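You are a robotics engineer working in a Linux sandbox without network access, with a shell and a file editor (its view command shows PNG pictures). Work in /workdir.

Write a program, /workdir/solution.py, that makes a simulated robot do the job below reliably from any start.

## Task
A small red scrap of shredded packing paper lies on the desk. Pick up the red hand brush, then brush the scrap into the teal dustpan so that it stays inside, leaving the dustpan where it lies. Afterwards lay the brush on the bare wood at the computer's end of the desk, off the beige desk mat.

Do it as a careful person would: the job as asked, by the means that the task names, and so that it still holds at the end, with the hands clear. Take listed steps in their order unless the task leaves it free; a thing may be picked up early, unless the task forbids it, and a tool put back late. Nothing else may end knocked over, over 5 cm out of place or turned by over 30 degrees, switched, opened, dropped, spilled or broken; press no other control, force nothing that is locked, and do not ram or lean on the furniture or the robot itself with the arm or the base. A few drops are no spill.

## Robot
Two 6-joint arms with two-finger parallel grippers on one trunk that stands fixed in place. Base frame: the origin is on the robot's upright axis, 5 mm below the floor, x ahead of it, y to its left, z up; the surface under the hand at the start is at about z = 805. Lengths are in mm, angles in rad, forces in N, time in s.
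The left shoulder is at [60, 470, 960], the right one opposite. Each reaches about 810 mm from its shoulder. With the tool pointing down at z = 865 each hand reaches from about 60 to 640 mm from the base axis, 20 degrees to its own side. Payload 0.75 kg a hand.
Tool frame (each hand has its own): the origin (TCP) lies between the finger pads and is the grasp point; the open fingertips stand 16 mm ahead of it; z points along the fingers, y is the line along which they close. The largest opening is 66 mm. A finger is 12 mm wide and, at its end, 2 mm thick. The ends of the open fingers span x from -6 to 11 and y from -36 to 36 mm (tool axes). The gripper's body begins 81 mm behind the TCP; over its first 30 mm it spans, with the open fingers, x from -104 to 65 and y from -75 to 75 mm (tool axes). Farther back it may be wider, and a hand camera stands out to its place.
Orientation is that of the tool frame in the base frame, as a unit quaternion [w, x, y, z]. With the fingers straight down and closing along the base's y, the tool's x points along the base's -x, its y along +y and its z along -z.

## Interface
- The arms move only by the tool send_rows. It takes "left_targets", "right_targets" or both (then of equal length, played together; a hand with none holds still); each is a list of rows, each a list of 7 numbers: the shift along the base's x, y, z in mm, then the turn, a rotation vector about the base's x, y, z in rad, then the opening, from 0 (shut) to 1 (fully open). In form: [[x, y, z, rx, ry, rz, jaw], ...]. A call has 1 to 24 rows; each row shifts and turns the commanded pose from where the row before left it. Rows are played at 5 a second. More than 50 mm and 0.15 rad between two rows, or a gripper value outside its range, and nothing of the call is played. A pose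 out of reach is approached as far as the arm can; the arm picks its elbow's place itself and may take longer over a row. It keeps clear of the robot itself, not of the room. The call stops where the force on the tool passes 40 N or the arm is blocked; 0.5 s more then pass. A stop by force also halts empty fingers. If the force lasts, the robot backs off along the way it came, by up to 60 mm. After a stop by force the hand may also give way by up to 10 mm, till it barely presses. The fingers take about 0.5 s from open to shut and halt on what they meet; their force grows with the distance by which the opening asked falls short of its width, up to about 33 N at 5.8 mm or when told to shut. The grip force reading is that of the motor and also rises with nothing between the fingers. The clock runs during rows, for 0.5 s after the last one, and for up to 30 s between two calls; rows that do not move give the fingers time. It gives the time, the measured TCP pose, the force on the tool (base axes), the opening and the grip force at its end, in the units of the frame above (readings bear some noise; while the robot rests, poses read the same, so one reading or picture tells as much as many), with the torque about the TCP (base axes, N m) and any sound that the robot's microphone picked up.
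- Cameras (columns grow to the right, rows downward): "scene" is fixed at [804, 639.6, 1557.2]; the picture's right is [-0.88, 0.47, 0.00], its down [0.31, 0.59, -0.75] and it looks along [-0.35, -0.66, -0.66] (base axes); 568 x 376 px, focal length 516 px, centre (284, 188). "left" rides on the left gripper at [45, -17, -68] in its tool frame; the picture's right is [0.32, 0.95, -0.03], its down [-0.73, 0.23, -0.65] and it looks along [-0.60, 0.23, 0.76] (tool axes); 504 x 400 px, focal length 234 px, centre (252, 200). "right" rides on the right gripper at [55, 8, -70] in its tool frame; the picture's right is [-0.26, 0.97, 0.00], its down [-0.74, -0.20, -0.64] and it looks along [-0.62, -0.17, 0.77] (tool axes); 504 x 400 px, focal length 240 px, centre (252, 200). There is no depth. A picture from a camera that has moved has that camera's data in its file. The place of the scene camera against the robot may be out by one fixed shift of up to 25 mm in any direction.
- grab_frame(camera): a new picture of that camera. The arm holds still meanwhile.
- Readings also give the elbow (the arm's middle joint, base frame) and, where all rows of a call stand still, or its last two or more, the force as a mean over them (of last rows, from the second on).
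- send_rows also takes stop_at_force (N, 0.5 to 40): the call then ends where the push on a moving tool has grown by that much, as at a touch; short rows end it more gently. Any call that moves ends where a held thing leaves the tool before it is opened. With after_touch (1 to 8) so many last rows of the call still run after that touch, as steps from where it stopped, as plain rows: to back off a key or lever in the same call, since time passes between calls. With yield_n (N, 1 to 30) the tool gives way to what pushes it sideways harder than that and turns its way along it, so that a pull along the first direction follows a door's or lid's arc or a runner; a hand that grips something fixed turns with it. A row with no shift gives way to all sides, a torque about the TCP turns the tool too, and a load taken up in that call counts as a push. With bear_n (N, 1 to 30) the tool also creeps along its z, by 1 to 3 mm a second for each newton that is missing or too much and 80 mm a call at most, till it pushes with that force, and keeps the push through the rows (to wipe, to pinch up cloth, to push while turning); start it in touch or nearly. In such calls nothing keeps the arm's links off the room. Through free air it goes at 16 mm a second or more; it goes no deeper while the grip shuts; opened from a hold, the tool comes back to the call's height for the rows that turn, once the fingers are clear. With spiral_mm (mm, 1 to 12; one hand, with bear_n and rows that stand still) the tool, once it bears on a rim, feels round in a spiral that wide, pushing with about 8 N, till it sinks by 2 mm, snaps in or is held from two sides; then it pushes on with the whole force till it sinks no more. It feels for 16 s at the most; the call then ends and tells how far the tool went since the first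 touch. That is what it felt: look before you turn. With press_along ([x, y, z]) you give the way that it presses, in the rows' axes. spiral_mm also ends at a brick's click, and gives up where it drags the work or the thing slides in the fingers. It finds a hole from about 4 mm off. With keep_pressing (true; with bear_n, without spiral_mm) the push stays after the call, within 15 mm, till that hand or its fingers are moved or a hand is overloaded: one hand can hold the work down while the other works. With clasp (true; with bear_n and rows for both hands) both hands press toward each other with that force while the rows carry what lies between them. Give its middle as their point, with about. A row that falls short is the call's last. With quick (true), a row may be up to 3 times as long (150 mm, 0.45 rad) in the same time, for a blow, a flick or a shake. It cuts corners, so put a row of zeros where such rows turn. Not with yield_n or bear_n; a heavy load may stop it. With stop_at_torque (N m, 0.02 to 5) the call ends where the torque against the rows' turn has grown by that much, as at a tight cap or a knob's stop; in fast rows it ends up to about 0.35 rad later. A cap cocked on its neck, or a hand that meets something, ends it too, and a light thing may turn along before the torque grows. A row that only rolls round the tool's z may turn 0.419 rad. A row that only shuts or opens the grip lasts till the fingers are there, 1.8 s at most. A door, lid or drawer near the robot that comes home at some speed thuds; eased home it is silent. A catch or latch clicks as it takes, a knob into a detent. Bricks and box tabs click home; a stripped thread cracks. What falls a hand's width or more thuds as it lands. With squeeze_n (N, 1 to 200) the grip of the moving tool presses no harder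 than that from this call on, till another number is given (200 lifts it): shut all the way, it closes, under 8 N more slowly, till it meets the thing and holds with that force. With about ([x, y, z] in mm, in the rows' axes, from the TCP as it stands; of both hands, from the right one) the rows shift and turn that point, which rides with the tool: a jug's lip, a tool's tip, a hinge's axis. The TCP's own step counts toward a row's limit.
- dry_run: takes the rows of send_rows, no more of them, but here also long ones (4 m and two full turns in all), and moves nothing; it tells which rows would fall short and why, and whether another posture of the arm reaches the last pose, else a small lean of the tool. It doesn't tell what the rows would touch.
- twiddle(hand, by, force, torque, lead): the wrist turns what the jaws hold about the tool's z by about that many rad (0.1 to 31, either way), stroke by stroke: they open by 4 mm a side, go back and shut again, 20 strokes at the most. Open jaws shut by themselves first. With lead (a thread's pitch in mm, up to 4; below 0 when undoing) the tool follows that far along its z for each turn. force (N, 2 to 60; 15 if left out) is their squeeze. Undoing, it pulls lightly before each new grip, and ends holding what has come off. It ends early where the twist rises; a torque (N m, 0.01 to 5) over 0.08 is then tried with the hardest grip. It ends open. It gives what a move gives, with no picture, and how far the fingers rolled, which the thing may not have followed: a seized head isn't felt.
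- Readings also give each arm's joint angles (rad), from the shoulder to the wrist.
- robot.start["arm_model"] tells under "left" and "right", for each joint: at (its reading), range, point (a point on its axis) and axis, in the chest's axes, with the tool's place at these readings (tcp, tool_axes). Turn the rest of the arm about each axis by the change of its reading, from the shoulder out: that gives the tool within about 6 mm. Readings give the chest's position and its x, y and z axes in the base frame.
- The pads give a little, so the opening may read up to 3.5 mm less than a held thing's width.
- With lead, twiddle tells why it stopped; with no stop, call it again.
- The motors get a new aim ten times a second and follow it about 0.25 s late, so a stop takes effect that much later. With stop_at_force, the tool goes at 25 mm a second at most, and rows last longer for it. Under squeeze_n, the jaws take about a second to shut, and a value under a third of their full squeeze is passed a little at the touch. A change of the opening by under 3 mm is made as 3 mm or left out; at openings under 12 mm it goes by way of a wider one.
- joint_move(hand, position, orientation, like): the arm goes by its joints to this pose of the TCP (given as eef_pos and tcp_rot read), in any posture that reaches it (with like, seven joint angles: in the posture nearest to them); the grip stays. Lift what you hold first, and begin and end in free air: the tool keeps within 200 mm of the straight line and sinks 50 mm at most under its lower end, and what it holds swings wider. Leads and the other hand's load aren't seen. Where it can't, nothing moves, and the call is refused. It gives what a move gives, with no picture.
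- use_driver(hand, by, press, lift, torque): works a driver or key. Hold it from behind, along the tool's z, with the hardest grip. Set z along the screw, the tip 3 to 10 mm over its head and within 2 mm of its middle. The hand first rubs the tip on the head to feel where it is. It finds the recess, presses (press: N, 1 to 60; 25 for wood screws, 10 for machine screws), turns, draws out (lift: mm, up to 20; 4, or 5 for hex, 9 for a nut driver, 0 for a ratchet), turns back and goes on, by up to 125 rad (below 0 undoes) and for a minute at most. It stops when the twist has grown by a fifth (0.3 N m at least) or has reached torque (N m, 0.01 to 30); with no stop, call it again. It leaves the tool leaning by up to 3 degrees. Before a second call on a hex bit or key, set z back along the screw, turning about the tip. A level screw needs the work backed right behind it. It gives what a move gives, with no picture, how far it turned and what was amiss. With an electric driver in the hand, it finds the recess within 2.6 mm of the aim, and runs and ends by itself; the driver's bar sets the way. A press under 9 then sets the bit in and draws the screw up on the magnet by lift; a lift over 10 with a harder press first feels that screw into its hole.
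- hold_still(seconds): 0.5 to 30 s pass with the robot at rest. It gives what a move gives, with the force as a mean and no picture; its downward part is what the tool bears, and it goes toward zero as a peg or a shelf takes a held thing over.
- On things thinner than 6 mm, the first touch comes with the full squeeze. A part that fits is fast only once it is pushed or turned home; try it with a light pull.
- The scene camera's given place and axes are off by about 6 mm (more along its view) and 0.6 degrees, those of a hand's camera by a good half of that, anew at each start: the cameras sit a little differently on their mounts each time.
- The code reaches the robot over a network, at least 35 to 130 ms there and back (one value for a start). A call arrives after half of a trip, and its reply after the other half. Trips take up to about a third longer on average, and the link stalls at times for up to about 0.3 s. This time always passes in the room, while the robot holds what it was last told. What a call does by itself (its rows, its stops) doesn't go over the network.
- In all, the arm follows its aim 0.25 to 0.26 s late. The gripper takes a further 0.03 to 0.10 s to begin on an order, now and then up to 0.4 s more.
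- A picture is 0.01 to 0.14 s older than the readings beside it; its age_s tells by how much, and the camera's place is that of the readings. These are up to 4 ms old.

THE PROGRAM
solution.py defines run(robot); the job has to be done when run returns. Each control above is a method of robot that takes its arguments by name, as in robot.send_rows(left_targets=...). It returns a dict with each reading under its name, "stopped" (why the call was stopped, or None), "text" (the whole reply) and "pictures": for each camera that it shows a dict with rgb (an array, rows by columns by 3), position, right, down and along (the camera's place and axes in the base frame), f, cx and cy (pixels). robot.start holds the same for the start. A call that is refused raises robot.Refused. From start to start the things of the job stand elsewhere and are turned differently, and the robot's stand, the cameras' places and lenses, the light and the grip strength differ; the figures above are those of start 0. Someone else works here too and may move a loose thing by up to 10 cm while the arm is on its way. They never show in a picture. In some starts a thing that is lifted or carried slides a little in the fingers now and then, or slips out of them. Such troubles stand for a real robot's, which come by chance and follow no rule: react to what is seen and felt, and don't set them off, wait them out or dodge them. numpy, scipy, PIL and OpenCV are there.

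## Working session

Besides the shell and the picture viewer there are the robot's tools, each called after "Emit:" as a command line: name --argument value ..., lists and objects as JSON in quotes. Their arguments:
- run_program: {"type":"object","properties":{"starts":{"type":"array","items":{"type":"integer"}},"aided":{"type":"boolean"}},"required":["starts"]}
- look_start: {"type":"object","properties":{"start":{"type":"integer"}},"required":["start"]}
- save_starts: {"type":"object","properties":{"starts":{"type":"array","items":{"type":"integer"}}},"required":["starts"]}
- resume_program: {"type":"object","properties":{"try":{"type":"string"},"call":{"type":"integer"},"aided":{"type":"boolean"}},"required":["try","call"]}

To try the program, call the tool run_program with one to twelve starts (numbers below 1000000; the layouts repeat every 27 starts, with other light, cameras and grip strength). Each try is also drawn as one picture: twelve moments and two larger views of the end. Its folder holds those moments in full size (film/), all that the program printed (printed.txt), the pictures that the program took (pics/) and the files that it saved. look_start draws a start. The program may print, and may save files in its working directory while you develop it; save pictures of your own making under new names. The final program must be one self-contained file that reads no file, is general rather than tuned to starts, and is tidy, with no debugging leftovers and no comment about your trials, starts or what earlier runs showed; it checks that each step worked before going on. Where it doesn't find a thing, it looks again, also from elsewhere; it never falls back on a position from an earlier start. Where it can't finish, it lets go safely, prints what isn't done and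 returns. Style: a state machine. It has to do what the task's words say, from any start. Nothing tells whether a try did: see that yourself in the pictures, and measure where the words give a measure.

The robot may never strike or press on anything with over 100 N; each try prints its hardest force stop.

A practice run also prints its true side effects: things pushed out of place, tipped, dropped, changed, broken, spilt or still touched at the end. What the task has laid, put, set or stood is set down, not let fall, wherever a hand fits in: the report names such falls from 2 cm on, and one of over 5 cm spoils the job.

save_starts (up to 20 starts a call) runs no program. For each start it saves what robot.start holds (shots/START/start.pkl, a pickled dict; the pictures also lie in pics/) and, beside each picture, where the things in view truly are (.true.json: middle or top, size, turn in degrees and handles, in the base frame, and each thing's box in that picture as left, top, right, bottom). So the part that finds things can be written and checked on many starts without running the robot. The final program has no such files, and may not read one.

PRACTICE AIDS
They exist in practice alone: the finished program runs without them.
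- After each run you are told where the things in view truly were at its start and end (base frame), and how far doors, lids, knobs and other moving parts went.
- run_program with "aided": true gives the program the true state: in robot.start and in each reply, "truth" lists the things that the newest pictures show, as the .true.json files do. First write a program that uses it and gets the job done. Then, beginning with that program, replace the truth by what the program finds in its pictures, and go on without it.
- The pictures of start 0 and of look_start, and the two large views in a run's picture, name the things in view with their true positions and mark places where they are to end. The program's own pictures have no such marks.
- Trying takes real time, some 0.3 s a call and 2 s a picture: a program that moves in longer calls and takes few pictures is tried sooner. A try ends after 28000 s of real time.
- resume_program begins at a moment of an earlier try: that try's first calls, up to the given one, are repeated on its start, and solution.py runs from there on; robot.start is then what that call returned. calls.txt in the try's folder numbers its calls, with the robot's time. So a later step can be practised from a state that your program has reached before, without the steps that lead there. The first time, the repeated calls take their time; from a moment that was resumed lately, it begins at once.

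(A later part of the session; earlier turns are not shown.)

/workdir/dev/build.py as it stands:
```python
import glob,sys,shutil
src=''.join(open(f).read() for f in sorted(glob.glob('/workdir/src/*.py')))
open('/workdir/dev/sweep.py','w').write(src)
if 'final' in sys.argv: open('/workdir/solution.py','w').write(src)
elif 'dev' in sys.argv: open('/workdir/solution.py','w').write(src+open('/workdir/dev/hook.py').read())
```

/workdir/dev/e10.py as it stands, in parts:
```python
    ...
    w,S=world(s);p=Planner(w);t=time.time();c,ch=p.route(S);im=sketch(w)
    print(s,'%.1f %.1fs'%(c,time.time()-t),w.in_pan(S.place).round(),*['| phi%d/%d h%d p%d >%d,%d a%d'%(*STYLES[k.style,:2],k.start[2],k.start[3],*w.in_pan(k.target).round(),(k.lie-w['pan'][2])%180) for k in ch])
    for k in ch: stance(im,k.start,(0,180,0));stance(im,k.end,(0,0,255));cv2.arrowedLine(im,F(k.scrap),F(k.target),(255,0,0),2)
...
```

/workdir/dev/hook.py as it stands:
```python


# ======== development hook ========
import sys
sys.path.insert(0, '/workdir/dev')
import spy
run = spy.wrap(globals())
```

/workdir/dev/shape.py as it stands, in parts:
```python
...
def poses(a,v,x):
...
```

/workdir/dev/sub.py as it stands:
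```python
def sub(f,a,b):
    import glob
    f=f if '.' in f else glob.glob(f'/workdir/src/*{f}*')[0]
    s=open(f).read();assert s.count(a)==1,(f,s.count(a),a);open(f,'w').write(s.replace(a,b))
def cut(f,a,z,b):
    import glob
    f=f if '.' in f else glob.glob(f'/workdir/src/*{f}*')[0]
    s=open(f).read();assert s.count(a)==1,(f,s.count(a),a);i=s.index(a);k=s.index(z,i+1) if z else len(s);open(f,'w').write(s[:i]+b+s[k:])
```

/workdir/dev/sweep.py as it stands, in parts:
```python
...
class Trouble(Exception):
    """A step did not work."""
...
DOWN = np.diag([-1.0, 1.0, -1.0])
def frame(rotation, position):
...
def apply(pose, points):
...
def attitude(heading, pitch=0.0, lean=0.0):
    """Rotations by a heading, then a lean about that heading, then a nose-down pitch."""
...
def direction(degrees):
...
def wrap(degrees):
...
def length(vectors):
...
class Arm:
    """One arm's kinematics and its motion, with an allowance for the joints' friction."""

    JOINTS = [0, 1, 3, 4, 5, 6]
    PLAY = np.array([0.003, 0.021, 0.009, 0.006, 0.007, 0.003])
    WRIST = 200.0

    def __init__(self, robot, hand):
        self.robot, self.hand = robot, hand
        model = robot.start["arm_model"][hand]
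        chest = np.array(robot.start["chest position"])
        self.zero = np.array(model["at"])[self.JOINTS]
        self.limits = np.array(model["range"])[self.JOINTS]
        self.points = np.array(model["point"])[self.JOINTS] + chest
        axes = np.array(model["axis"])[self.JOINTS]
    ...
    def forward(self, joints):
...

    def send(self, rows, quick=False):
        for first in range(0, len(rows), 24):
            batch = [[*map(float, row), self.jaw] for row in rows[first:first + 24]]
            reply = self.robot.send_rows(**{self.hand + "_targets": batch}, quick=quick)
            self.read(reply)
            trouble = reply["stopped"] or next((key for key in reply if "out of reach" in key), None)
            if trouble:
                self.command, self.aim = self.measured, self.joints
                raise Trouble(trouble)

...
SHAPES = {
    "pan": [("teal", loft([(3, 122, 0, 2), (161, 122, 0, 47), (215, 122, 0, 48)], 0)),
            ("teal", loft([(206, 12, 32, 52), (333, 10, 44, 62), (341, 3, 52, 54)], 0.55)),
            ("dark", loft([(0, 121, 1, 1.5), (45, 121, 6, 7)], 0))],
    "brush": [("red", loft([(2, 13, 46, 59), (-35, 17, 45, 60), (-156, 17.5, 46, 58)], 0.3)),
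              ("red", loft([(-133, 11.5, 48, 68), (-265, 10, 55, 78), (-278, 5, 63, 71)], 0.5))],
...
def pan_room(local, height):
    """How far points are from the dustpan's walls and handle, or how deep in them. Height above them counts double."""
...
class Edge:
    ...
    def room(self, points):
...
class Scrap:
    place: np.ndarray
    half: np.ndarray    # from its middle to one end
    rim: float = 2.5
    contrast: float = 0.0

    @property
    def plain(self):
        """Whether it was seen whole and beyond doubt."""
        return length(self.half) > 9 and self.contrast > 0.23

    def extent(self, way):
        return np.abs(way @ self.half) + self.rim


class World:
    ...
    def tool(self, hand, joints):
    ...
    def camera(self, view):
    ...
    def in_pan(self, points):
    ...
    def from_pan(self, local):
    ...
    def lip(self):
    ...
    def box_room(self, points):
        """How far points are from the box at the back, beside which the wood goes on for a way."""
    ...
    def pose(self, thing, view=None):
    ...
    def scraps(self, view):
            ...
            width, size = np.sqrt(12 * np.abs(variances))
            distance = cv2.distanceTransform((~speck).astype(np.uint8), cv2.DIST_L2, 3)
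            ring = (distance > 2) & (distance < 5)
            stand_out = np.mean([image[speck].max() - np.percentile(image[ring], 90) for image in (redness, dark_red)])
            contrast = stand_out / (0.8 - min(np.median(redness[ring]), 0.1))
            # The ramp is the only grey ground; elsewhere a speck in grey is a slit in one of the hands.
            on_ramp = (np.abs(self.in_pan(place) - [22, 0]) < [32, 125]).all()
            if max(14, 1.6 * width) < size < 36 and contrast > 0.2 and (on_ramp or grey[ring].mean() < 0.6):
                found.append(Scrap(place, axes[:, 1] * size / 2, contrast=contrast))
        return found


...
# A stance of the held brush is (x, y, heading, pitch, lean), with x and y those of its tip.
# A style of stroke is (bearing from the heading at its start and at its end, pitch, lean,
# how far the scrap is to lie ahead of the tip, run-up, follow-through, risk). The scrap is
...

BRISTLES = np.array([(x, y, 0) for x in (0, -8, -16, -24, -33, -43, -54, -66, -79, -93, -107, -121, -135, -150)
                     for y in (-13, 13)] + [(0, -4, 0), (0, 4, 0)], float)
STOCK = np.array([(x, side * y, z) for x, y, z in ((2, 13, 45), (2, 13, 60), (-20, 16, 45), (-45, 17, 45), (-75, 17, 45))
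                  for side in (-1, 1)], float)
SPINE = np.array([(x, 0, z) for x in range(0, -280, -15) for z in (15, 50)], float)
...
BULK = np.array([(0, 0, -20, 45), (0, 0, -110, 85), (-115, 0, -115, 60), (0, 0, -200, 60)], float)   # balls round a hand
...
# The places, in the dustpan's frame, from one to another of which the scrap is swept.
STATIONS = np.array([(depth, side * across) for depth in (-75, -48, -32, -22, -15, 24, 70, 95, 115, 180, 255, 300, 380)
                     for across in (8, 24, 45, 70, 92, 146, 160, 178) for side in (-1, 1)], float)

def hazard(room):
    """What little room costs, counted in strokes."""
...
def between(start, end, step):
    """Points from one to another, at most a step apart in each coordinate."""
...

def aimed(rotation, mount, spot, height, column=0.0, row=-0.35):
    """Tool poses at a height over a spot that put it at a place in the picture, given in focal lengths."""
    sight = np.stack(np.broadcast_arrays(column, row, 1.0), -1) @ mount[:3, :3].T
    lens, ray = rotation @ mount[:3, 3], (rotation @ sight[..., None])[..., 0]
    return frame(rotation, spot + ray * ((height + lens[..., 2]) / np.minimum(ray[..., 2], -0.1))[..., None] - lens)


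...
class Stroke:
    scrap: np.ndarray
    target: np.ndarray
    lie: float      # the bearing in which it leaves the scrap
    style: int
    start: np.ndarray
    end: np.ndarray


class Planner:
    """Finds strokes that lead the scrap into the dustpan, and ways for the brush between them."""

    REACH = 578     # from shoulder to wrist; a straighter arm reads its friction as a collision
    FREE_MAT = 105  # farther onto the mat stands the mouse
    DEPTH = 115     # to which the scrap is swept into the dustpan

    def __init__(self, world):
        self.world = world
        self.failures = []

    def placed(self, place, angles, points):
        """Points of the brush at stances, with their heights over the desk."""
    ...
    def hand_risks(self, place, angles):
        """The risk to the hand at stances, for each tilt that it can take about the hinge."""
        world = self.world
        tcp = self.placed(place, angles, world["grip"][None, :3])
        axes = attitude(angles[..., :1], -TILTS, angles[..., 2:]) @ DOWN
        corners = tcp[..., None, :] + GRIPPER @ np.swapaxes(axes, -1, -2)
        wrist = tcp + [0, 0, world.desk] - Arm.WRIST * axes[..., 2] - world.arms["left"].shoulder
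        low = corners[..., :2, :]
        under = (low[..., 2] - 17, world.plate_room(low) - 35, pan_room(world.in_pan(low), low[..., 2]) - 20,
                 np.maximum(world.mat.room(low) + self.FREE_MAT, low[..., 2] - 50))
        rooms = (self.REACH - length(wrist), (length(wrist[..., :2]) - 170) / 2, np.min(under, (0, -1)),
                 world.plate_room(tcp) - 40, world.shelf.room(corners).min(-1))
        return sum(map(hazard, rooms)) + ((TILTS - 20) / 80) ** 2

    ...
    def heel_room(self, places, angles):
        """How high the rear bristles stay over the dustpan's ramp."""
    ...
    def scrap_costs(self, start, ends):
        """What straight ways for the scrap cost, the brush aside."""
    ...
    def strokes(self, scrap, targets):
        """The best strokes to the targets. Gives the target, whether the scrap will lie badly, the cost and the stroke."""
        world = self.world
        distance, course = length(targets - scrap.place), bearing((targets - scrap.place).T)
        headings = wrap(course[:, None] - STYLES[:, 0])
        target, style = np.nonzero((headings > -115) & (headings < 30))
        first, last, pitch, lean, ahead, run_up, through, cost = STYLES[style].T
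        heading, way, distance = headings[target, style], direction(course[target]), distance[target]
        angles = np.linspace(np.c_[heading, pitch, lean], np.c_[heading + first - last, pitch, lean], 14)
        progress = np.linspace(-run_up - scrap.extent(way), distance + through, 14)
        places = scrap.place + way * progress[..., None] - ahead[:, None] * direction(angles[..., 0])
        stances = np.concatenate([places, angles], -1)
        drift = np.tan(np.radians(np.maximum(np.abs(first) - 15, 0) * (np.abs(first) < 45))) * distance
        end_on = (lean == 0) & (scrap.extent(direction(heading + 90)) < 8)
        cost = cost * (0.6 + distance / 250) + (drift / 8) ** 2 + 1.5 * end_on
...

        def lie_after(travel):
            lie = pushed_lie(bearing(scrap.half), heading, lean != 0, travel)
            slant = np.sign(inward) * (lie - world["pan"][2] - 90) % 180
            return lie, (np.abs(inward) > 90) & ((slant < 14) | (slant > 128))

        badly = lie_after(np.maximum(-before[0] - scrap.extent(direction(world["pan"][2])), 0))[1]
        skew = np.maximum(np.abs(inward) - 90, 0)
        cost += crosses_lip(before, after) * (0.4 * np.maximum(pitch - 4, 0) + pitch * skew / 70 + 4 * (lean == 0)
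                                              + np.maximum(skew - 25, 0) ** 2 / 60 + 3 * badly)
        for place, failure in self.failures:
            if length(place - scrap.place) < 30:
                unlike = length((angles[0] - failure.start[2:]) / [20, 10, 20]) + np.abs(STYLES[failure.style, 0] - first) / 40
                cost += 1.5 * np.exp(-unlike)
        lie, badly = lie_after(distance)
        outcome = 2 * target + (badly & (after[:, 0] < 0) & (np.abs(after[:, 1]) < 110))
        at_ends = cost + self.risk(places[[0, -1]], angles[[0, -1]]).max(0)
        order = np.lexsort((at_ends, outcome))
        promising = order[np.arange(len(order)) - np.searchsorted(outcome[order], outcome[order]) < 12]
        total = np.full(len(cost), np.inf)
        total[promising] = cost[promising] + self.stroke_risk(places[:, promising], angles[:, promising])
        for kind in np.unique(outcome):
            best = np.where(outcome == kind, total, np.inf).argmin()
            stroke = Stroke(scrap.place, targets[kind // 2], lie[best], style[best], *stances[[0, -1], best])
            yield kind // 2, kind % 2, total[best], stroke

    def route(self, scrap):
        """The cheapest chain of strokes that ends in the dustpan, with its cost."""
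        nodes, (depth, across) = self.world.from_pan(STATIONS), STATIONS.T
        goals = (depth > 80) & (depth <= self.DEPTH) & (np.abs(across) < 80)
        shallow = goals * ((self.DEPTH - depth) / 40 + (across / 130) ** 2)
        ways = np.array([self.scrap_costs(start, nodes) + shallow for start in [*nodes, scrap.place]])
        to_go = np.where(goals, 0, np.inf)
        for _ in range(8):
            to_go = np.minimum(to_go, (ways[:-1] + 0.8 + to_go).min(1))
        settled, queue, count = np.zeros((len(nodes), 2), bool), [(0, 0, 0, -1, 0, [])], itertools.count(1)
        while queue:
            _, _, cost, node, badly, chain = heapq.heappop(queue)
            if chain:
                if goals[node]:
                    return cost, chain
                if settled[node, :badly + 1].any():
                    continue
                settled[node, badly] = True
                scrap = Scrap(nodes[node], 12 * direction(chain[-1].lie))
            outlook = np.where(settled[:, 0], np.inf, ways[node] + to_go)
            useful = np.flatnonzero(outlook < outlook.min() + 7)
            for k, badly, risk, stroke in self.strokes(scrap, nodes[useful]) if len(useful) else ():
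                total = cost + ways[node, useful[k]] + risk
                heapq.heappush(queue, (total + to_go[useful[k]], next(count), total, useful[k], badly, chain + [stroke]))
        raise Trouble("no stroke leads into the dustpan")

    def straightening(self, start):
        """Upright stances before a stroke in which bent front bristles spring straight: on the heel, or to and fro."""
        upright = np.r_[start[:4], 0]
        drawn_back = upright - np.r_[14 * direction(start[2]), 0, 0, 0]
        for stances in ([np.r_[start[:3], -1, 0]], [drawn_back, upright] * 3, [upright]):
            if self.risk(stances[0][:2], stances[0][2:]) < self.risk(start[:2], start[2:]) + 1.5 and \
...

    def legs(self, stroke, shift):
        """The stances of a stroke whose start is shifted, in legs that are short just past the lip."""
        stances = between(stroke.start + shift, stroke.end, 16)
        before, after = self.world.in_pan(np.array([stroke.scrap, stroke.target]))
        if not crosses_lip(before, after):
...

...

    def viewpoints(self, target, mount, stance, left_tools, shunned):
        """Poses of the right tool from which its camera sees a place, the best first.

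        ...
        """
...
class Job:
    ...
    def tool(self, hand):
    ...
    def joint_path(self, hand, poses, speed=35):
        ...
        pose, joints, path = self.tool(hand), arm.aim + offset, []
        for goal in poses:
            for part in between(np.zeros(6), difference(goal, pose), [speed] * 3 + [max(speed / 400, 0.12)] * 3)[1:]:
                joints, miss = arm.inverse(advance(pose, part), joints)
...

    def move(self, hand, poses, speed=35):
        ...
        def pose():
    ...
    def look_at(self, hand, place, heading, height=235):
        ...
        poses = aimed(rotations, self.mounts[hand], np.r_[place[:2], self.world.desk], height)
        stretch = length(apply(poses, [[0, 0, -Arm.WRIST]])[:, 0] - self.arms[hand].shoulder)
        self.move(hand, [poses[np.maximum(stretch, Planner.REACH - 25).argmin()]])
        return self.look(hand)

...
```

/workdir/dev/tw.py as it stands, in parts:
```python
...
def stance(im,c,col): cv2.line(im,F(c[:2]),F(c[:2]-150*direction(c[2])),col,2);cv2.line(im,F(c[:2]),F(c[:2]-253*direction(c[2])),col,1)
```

View /workdir/dev/m.png

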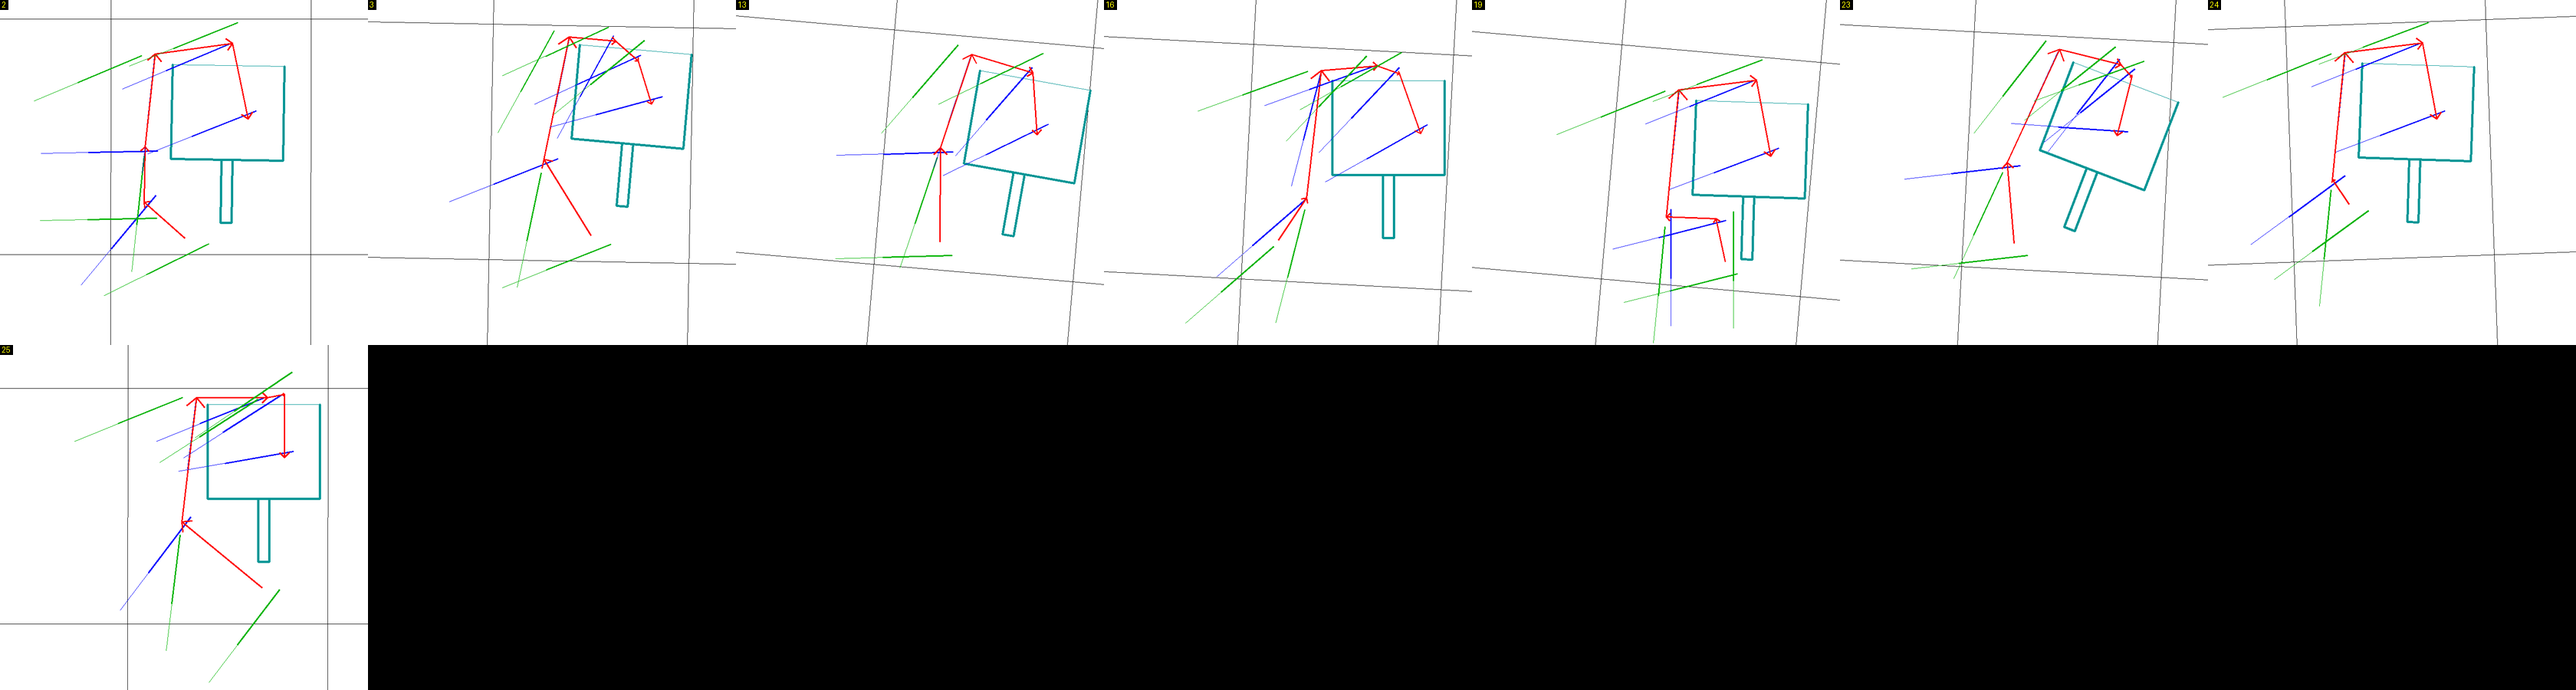

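```bash
cd /workdir/dev && cp -r ../src ../src_052 && cat > /tmp/ed.py <<'EOF'
from sub import *
sub('arm','''    WRIST = 200.0
''','''    WRIST = 200.0   # from the TCP
    SPAN = 606      # from shoulder to wrist, with a straight elbow
    REACH = 578     # a straighter arm reads its friction as a collision
''')
sub('arm','''    def send(self''','''    def rooms(self, tcp, along):
        """How far tools with these places and z axes are from a stretched arm, a folded arm and a straight wrist."""
        wrist = tcp - self.WRIST * along - self.shoulder
        stretch, level = length(wrist), length(wrist[..., :2])
        forearm = np.arctan2(wrist[..., 2], level) - np.arccos(np.minimum(stretch / self.SPAN, 1))
        straight = (wrist[..., :2] * along[..., :2]).sum(-1) / level * np.cos(forearm) + along[..., 2] * np.sin(forearm)
        return self.REACH - stretch, (level - 170) / 2, np.degrees(np.arccos(np.clip(straight, -1, 1))) - 14

    def within_reach(self, pose):
        """A pose, drawn toward the shoulder if it would overstretch the arm."""
        wrist = apply(pose, [0, 0, -self.WRIST]) - self.shoulder
        return frame(pose[:3, :3], pose[:3, 3] + wrist * min((self.REACH + 7) / length(wrist) - 1, 0))

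    def send(self''')
sub('plan','''    REACH = 578     # from shoulder to wrist; a straighter arm reads its friction as a collision
''','')
sub('plan','''        wrist = tcp + [0, 0, world.desk] - Arm.WRIST * axes[..., 2] - world.arms["left"].shoulder
''','')
sub('plan','''        rooms = (self.REACH - length(wrist), (length(wrist[..., :2]) - 170) / 2, np.min(under, (0, -1)),''','''        rooms = (*world.arms["left"].rooms(tcp + [0, 0, world.desk], axes[..., 2]), np.min(under, (0, -1)),''')
sub('job','''        for goal in poses:
''','''        for goal in map(arm.within_reach, poses):
''')
sub('job','''        stretch = length(apply(poses, [[0, 0, -Arm.WRIST]])[:, 0] - self.arms[hand].shoulder)
        self.move(hand, [poses[np.maximum(stretch, Planner.REACH - 25).argmin()]])
''','''        reach = self.arms[hand].rooms(poses[:, :3, 3], poses[:, :3, 2])[0]
        self.move(hand, [poses[np.minimum(reach, 25).argmax()]])
''')
cut('plan','    def viewpoints(self',None,'''    def view_costs(self, tools, spot, mount, stance, left_tools, shunned):
        """What it costs to look at a spot from poses of the right tool.

        The left tool will pass through the given poses and leave the brush in that stance.
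        The camera keeps away from the shunned places.
        """
        world, arm, radii = self.world, self.world.arms["right"], BULK[:, 3]
        cameras, bulk, now = tools @ mount, apply(tools, BULK[:, :3]), apply(world.tool("right", arm.aim), BULK[:, :3])
        lenses = cameras[:, :3, 3]
        brush = self.placed(stance[:2], stance[2:], SPINE) + [0, 0, world.desk]
        left = apply(np.array(left_tools), BULK[:, :3])

        def gap(points, balls):
            return (length(points[..., None, :] - balls) - radii).min(-1)

        wanted = np.vstack([spot, apply(world.pose("pan"), SHAPES["pan"][0][1]), brush[1:20:2]])
        points = apply(np.linalg.inv(cameras), wanted)
        x, y = np.moveaxis(points[..., :2] / np.maximum(points[..., 2:], 10), -1, 0)
        rays = points @ mount[:3, :3].T
        by_fingers = mount[:3, 3] + rays * (9 - mount[0, 3]) / np.minimum(rays[..., :1], -1)
        margin = np.min([0.95 - np.abs(x), 0.75 - np.abs(y),
                         np.maximum(by_fingers[..., 2] - 25, 2 * (24 - np.abs(by_fingers[..., 1]))) / 150], 0)
        rise = np.arange(8, 200, 8.0)
        sight = spot + rise[:, None] * ((lenses - spot) / (lenses - spot)[:, 2:])[:, None]
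        free = np.min([pan_room(world.in_pan(sight), rise).min(1), gap(sight, left[-1]).min(1),
                       length(sight[:, :12, None] - brush).min((1, 2)) - 20], 0)
        rooms = (np.min(arm.rooms(tools[:, :3, 3], tools[:, :3, 2]), 0) - 12,
                 (world.end.room(bulk) + 45 - radii).min(1), (world.shelf.room(bulk) - radii).min(1),
                 (bulk[..., 2] - radii).min(1) - world.desk - 125,
                 (gap(np.linspace(now, bulk, 5)[1:], left[0]) - radii).min((0, 2)) - 20,
                 np.min([gap(bulk, balls) - radii for balls in left], (0, 2)) - 20)
        cost = 5 * sum(map(hazard, rooms)) + hazard(np.maximum(free / 2, -2)) + hazard(np.maximum(60 * margin[:, 0], -4))
        cost += 2 * (length(lenses - spot) ** 2 / (lenses - spot)[:, 2] / 400) ** 2 + 3 * (margin[:, 1:] < 0).mean(1)
        way = length(bulk - now).max(1)
        return cost + 0.3 * (way > 1) + way / 400 + sum(4 * np.exp(-length(lenses - place) / 60) for place in shunned)

    def viewpoints(self, place, mount, *around):
        """Poses of the right tool from which its camera sees a place, the best first."""
        spot, chance = np.r_[place, self.world.desk], np.random.default_rng(0)
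        low, high = np.array([(-120, 110), (-50, 50), (-45, 45), (190, 300), (-0.55, 0.55), (-0.6, 0.2)]).T

        def rated(settings):
            tools = aimed(attitude(*settings.T[:3]) @ DOWN, mount, spot, *settings.T[3:])
            return tools, self.view_costs(tools, spot, mount, *around)

        settings = chance.uniform(low, high, (2500, 6))
        settings = settings[rated(settings)[1].argsort()[:20]]
        for spread in (0.12, 0.06, 0.03):
            variants = np.clip(settings + spread * (high - low) * chance.normal(size=(25, 20, 6)), low, high)
            variants[0] = settings
            settings = variants[rated(variants.reshape(-1, 6))[1].reshape(25, 20).argmin(0), range(20)]
        tools = np.concatenate([[self.world.tool("right", self.world.arms["right"].aim)], rated(settings)[0]])
        return tools[self.view_costs(tools, spot, mount, *around).argsort()]
''')
EOF
cp /tmp/ed.py ed.py && python ed.py && python build.py && cat > e26.py <<'EOF'
from tw import *
w,S=world(3);A=w.arms['left'];rng=np.random.default_rng(0)
for k in range(8):
    q=A.joints+rng.normal(size=6)*[.3,.4,.4,.5,.7,.5];P=A.forward(q);r=A.rooms(P[:3,3],P[:3,2]);print(q.round(2),np.round(r),np.degrees(q[4])-14)
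EOF
python e26.py; grep -n "REACH" ../src/*.py
```

```text
[1.  0.4 1.3 0.1 1.3 1.1] [ 62. 152.  59.] 58.44255319156757
[ 1.3  0.8  0.8 -0.6  1.2  1. ] [ -4. 197.  55.] 54.92897187198008
[ 0.2  0.4  0.5 -0.4  1.3  0.8] [-19. 120.  58.] 58.09804932328778
[1.1 0.9 1.  0.7 1.2 1.1] [ 19. 193.  53.] 53.247676057396546
[ 1.2  0.5  0.7 -0.5  1.3  1.1] [ -5. 157.  62.] 61.56863860973701
[0.6 0.4 1.  0.3 1.8 1.1] [ 18. 147.  89.] 88.53601242666912
[0.8 0.4 1.4 0.8 0.8 1.7] [ 71. 151.  30.] 29.429270415181065
[ 1.4  0.8  1.1 -0.1  2.7  1.9] [ 39. 183. 139.] 138.40357132576563
../src/10_arm.py:10:    REACH = 578     # a straighter arm reads its friction as a collision
../src/10_arm.py:71:        return self.REACH - stretch, (level - 170) / 2, np.degrees(np.arccos(np.clip(straight, -1, 1))) - 14
../src/10_arm.py:76:        return frame(pose[:3, :3], pose[:3, 3] + wrist * min((self.REACH + 7) / length(wrist) - 1, 0))
```

```bash
cd /workdir/dev && cat > ed.py <<'EOF'
from sub import *
cut('plan','# A style of stroke is','BRISTLES = ','''# A style of stroke is (bearing from the heading and pitch, both at its start and at its end; lean;
# how far the scrap is to lie ahead of the tip; run-up; follow-through; risk). The scrap is
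# pushed by the side of the bristles, pushed by their front, or drawn along under them.
STYLES = np.array(
    [(side * first, side * last, low, high, -side * 22, ahead - 0.35 * max(88 - first, 0), 22, -10,
      risk + pitch_risk + max(88 - first, 0) * high / 130)
     for side in (1, -1)
     for first, last, risk in ((66, 66, 0.8), (77, 77, 0), (88, 88, 0), (100, 100, 0), (112, 112, 0.5), (112, 88, 0.3),
                               (124, 100, 1.0))
     for low, high, ahead, pitch_risk in ((2.5, 2.5, -20, 0.2), (4, 4, -27, 0), (6.5, 6.5, -20, 0.1), (10, 10, -16, 0.4),
                                          (14, 14, -13, 1.0), (17, 17, -11, 2.5), (2.5, 9, -20, 0.5), (2.5, 14, -18, 1.0))
     if first > 70 or high < 5]
    + [(angle, angle, pitch, pitch, 0, 0, 16, -6, risk + pitch_risk)
       for angle, risk in ((-22, 1.6), (-15, 0.8), (-8, 0.6), (0, 0.5), (8, 0.6), (15, 0.8), (22, 1.6))
       for pitch, pitch_risk in ((12, 0), (18, 0.5))]
    + [(angle, angle, 22, 22, 0, -12, 32, 0, 0.9 + abs(angle - 180) / 25) for angle in (155, 167, 180, 193, 205)])

''')
sub('plan','''(-75, -48, -32, -22, -15, 24, 70, 95, 115, 180, 255, 300, 380)
                     for across in (8, 24, 45, 70, 92, 146, 160, 178)''','''(-75, -48, -32, -22, -15, 38, 70, 95, 115, 180, 255, 300, 380)
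                     for across in (8, 24, 45, 66, 84, 100, 146, 160, 178)''')
sub('plan','''def aimed(''','''def course_of(start, end, count):
    """The stances of strokes. The pitch changes late, when the scrap is over the lip."""
    shares = np.linspace(np.zeros_like(start), 1, count)
    return start + (end - start) * shares ** [1, 1, 1, 1.5, 1]


def aimed(''')
sub('plan','''    style: int
''','''    style: int
    risk: float
''')
cut('plan','        first, last, pitch, lean, ahead','        drift = ','''        first, last, low, high, lean, ahead, run_up, through, cost = STYLES[style].T
        heading, way, distance = headings[target, style], direction(course[target]), distance[target]
        start, end = (np.c_[scrap.place + way * progress[:, None] - ahead[:, None] * direction(turned), turned, pitch, lean]
                      for progress, turned, pitch in ((-run_up - scrap.extent(way), heading, low),
                                                      (distance + through, heading + first - last, high)))
        places, angles = np.split(course_of(start, end, 14), [2], -1)
''')
sub('plan','''(0.4 * np.maximum(pitch - 4, 0) + pitch * skew / 70''','''(0.4 * np.maximum(low - 4, 0) + low * skew / 70''')
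sub('plan','''lie[best], style[best], *stances[[0, -1], best])
            yield kind // 2, kind % 2, total[best], stroke''','''lie[best], style[best], total[best], start[best], end[best])
            yield kind // 2, kind % 2, stroke''')
sub('plan','whether the scrap will lie badly, the cost and the stroke','whether the scrap will lie badly, and the stroke')
cut('plan','        settled, queue, count =','    def straightening','''        to_go = np.maximum(to_go, self.at_least)
        settled, queue, count = np.full((len(nodes), 2), np.inf), [(0, 0, 0, -1, 0, [])], itertools.count(1)
        while queue:
            _, _, cost, node, badly, chain = heapq.heappop(queue)
            if chain:
                if goals[node]:
                    self.at_least = np.maximum(self.at_least, cost - settled[:, 0] - 1)
                    return cost, chain
                if settled[node, :badly + 1].min() < np.inf:
                    continue
                settled[node, badly] = cost
                scrap = Scrap(nodes[node], 12 * direction(chain[-1].lie))
            outlook = np.where(settled[:, 0] < np.inf, np.inf, ways[node] + to_go)
            useful = np.flatnonzero(outlook < outlook.min() + 7)
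            for k, badly, stroke in self.strokes(scrap, nodes[useful]) if len(useful) else ():
                total = cost + ways[node, useful[k]] + stroke.risk
                heapq.heappush(queue, (total + to_go[useful[k]], next(count), total, useful[k], badly, chain + [stroke]))
        raise Trouble("no stroke leads into the dustpan")

''')
sub('plan','''        self.failures = []
''','''        self.failures = []
        self.at_least = np.zeros(len(STATIONS))     # the cost from each station on, by earlier searches
''')
sub('plan','''        stances = between(stroke.start + shift, stroke.end, 16)
''','''        stances = course_of(stroke.start + shift, stroke.end, len(between(stroke.start, stroke.end, 16)))
''')
sub('world','''    rim: float = 2.5
    contrast: float = 0.0
''','''    contrast: float = 0.0
    lens: np.ndarray = None     # from where it was seen
''')
sub('world','''return np.abs(way @ self.half) + self.rim''','''return np.abs(way @ self.half) + 2.5''')
sub('world','''Scrap(place, axes[:, 1] * size / 2, contrast=contrast)''','''Scrap(place, axes[:, 1] * size / 2, contrast, camera[:3, 3])''')
EOF
python ed.py && python build.py && sed -i "s/p%d >%d,%d a%d'%(\*STYLES\[k.style,:2\],k.start\[2\],k.start\[3\],/p%d-%d r%.1f >%d,%d a%d'%(*STYLES[k.style,:2],k.start[2],k.start[3],k.end[3],k.risk,/" e10.py && time python e10.py 2 3 13 16 19 23 24 25
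```

```text
2 13.0 24.3s [376. -89.] | phi100/100 h-64 p4-4 r1.7 >255,-178 a37 | phi0/0 h-4 p12-12 r0.9 >-22,-160 a86 | phi-15/-15 h-67 p12-12 r1.9 >-48,8 a23 | phi-100/-100 h-68 p2-2 r2.4 >115,45 a23
3 63.8 5.8s [410. -62.] | phi100/100 h-68 p4-4 r0.0 >255,-178 a177 | phi0/0 h-11 p12-12 r3.2 >-15,-146 a83 | phi-22/-22 h-66 p12-12 r6.7 >-22,-84 a28 | phi-77/-77 h-65 p2-14 r43.0 >95,24 a28
13 30.4 18.0s [ 381. -144.] | phi88/88 h-82 p4-4 r0.0 >255,-178 a107 | phi0/0 h-13 p12-12 r1.0 >-15,-160 a86 | phi-15/-15 h-69 p12-12 r2.3 >-32,-100 a30 | phi-77/-77 h-40 p17-17 r4.4 >-15,-45 a30 | phi-77/-77 h-72 p14-14 r14.9 >115,66 a30
16 22.0 15.8s [ 346. -239.] | phi15/15 h-48 p12-12 r0.9 >255,-178 a41 | phi8/8 h-14 p12-12 r1.4 >-22,-146 a75 | phi-15/-15 h-75 p12-12 r2.7 >-22,-66 a15 | phi-22/-22 h-68 p12-12 r3.3 >-22,8 a22 | phi-88/-88 h-69 p6-6 r5.8 >115,66 a22
19 16.2 22.2s [347. -47.] | phi100/100 h-80 p2-14 r2.4 >255,-84 a101 | phi88/88 h0 p10-10 r0.9 >255,-178 a101 | phi0/0 h-5 p12-12 r0.9 >-22,-160 a86 | phi-15/-15 h-67 p12-12 r1.5 >-48,-8 a24 | phi-88/-88 h-69 p4-4 r2.9 >115,66 a24
23 35.3 25.9s [ 413. -102.] | phi88/88 h-83 p4-4 r0.0 >255,-178 a117 | phi0/0 h-27 p12-12 r1.5 >-15,-146 a83 | phi-77/-77 h-25 p17-17 r8.3 >-22,-100 a83 | phi-77/-77 h-38 p17-17 r6.2 >-15,-8 a83 | phi-112/-112 h-72 p6-6 r10.1 >95,24 a128
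24 11.1 12.9s [ 306. -140.] | phi88/88 h-53 p4-4 r0.0 >255,-178 a60 | phi0/0 h-5 p12-12 r0.9 >-22,-160 a86 | phi-15/-15 h-68 p12-12 r1.9 >-48,8 a23 | phi-100/-100 h-69 p2-2 r2.3 >115,45 a23
25 55.9 6.0s [398.  -4.] | phi88/88 h-37 p6-6 r1.1 >255,-178 a142 | phi0/0 h-6 p12-12 r1.8 >-15,-146 a83 | phi-22/-22 h-68 p12-12 r13.9 >-15,8 a22 | phi-124/-100 h-64 p14-14 r24.2 >95,-8 a22
real	2m11.660s
user	1m58.072s
sys	0m5.834s
```

```bash
cd /workdir/dev && cat > e27.py <<'EOF'
"breakdown of best strokes: e27.py start u v lie [boxshift]"
from tw import *
def rooms(p,place,angles):
    world=p.world;body=p.placed(place,angles,np.vstack([BRISTLES,STOCK]))
    give = 12 * np.sin(np.radians(angles[..., :1])) ** 2 * (np.arange(body.shape[-2]) < len(BRISTLES))
    return dict(pan=pan_room(world.in_pan(body),body[...,2]+3).min(-1)-4,box=(world.box_room(body)+give).min(-1),hand=p.hand_risks(place,angles).min(-1),heel=p.heel_room(place,angles))
def show(p,k,full=True):
    w=p.world;st=course_of(k.start,k.end,10)
    print('phi%d/%d h%d ang%d p%d-%d r%.1f %s>%s a%d'%(*STYLES[k.style,:2],k.start[2],abs(wrap(k.start[2]-w['pan'][2]))-90,k.start[3],k.end[3],k.risk,w.in_pan(k.scrap).round(),w.in_pan(k.target).round(),(k.lie-w['pan'][2])%180))
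    if full: print('    ',*['%s %s'%(n,' '.join('%d'%x for x in v.round())) for n,v in rooms(p,st[:,:2],st[:,2:]).items()],sep=' | ')
if __name__=='__main__':
  for s in sys.argv[1].split(','):
    w,S=world(int(s));p=Planner(w);u,v,a=map(float,sys.argv[2:5]);w.back.offset-=float((sys.argv[5:] or [0])[0])
    print('L',s,'gap',w.box_room(w.from_pan([[0,-122],[0,-60],[0,0],[0,60]])).round())
    sc=Scrap(w.from_pan([u,v]),12*direction(a+w['pan'][2]));N=w.from_pan(STATIONS[(STATIONS[:,0]>0)&(STATIONS[:,0]<120)&(abs(STATIONS[:,1])<110)])
    c=p.scrap_costs(sc.place,N);R=sorted([(c[k]+st.risk,k,st) for k,b,st in p.strokes(sc,N)],key=lambda e:e[0])
    for t,k,st in R[:3]: print('%.1f'%t,end=' ');show(p,st)
EOF
python e27.py 13,23,16 -22 -100 25;python e27.py 3,25 -22 -100 25 28
```

```text
L 13 gap [ 73.  78.  83. 111.]
21.1 phi-77/-77 h-70 ang29 p17-17 r19.3 [ -22. -100.]>[ 38. -45.] a24
     | pan 22 12 6 8 8 5 3 3 2 1 | box 15 25 34 44 53 62 72 81 91 100 | hand 0 0 0 0 0 0 0 0 0 0 | heel 12 12 12 12 11 10 8 8 8 11
24.3 phi-77/-77 h-66 ang33 p17-17 r22.2 [ -22. -100.]>[95. 24.] a24
     | pan 20 6 8 5 3 2 3 9 15 9 | box 15 31 48 64 80 96 113 130 148 167 | hand 1 0 0 0 0 0 0 0 0 0 | heel 12 12 11 9 7 10 13 12 12 12
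25.7 phi-88/-88 h-72 ang27 p17-17 r24.1 [ -22. -100.]>[ 38. -66.] a24
     | pan 25 14 8 6 7 4 1 -2 -1 -4 | box 13 23 32 42 52 61 71 81 90 100 | hand 0 0 0 0 0 0 0 0 0 0 | heel 12 12 12 12 11 10 8 8 8 11
L 23 gap [ 55.  74.  97. 140.]
27.1 phi-77/-77 h-72 ang38 p17-17 r25.0 [ -22. -100.]>[ 38. -24.] a24
     | pan 16 9 6 9 6 5 2 1 1 1 | box 5 16 27 38 50 61 72 84 95 107 | hand 0 0 0 0 0 0 0 0 0 0 | heel 12 12 12 11 10 9 7 7 7 10
28.1 phi-77/-77 h-72 ang38 p17-17 r25.9 [ -22. -100.]>[95. 45.] a24
     | pan 17 6 7 4 2 2 14 19 16 2 | box 5 24 44 64 83 104 124 145 167 189 | hand 0 0 0 0 0 0 0 0 0 0 | heel 12 12 11 8 7 10 13 12 12 12
31.8 phi-77/-77 h-67 ang43 p17-17 r29.5 [ -22. -100.]>[38. -8.] a24
     | pan 13 6 10 8 6 3 2 1 13 25 | box 4 16 27 39 51 62 74 86 100 112 | hand 0 0 0 0 0 0 0 0 0 0 | heel 12 12 12 11 9 8 7 6 9 10
L 16 gap [71. 67. 64. 78.]
17.8 phi-77/-77 h-73 ang16 p17-17 r16.3 [ -22. -100.]>[ 38. -66.] a24
     | pan 30 19 11 6 6 4 3 3 1 3 | box 10 19 28 37 46 55 64 73 82 91 | hand 0 0 0 0 0 0 0 0 0 0 | heel 12 12 12 12 12 11 9 9 9 9
21.0 phi-77/-77 h-60 ang29 p17-17 r19.2 [ -22. -100.]>[ 38. -45.] a24
     | pan 22 12 6 8 8 5 3 3 2 1 | box 9 18 26 35 43 51 60 68 76 85 | hand 0 0 0 0 0 0 0 0 0 0 | heel 12 12 12 12 11 10 8 8 8 11
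23.3 phi-88/-88 h-77 ang12 p17-17 r21.8 [ -22. -100.]>[ 38. -84.] a24
     | pan 32 22 13 6 6 2 0 -2 -5 -4 | box 10 19 28 38 47 56 66 75 84 94 | hand 0 0 0 0 0 0 0 0 0 0 | heel 12 12 12 12 12 12 12 9 9 9
L 3 gap [ 69.  73.  78. 103.]
21.1 phi-77/-77 h-65 ang29 p17-17 r19.3 [ -22. -100.]>[ 38. -45.] a24
     | pan 22 12 6 8 8 5 3 3 2 1 | box 11 20 30 39 48 58 67 76 86 95 | hand 0 0 0 0 0 0 0 0 0 0 | heel 12 12 12 12 11 10 8 8 8 11
24.3 phi-77/-77 h-61 ang33 p17-17 r22.1 [ -22. -100.]>[95. 24.] a24
     | pan 20 6 8 5 3 2 3 9 15 9 | box 11 27 43 59 75 91 107 124 142 159 | hand 0 0 0 0 0 0 0 0 0 0 | heel 12 12 11 9 7 10 13 12 12 12
25.7 phi-88/-88 h-67 ang27 p17-17 r24.1 [ -22. -100.]>[ 38. -66.] a24
     | pan 25 14 8 6 7 4 1 -2 -1 -4 | box 9 18 28 38 47 57 66 76 85 95 | hand 0 0 0 0 0 0 0 0 0 0 | heel 12 12 12 12 11 10 8 8 8 11
L 25 gap [64. 64. 64. 79.]
17.9 phi-77/-77 h-73 ang16 p17-17 r16.3 [ -22. -100.]>[ 38. -66.] a24
     | pan 30 19 11 6 6 4 3 3 1 3 | box 5 14 23 33 42 51 60 70 79 88 | hand 0 0 0 0 0 0 0 0 0 0 | heel 12 12 12 12 12 11 9 9 9 9
21.0 phi-77/-77 h-60 ang29 p17-17 r19.2 [ -22. -100.]>[ 38. -45.] a24
     | pan 22 12 6 8 8 5 3 3 2 1 | box 4 12 21 30 39 48 56 65 74 83 | hand 0 0 0 0 0 0 0 0 0 0 | heel 12 12 12 12 11 10 8 8 8 11
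23.3 phi-88/-88 h-77 ang12 p17-17 r21.8 [ -22. -100.]>[ 38. -84.] a24
     | pan 32 22 13 6 6 2 0 -2 -5 -4 | box 4 13 23 32 42 51 61 70 80 89 | hand 4 1 0 0 0 0 0 0 0 0 | heel 12 12 12 12 12 12 12 9 9 9
```

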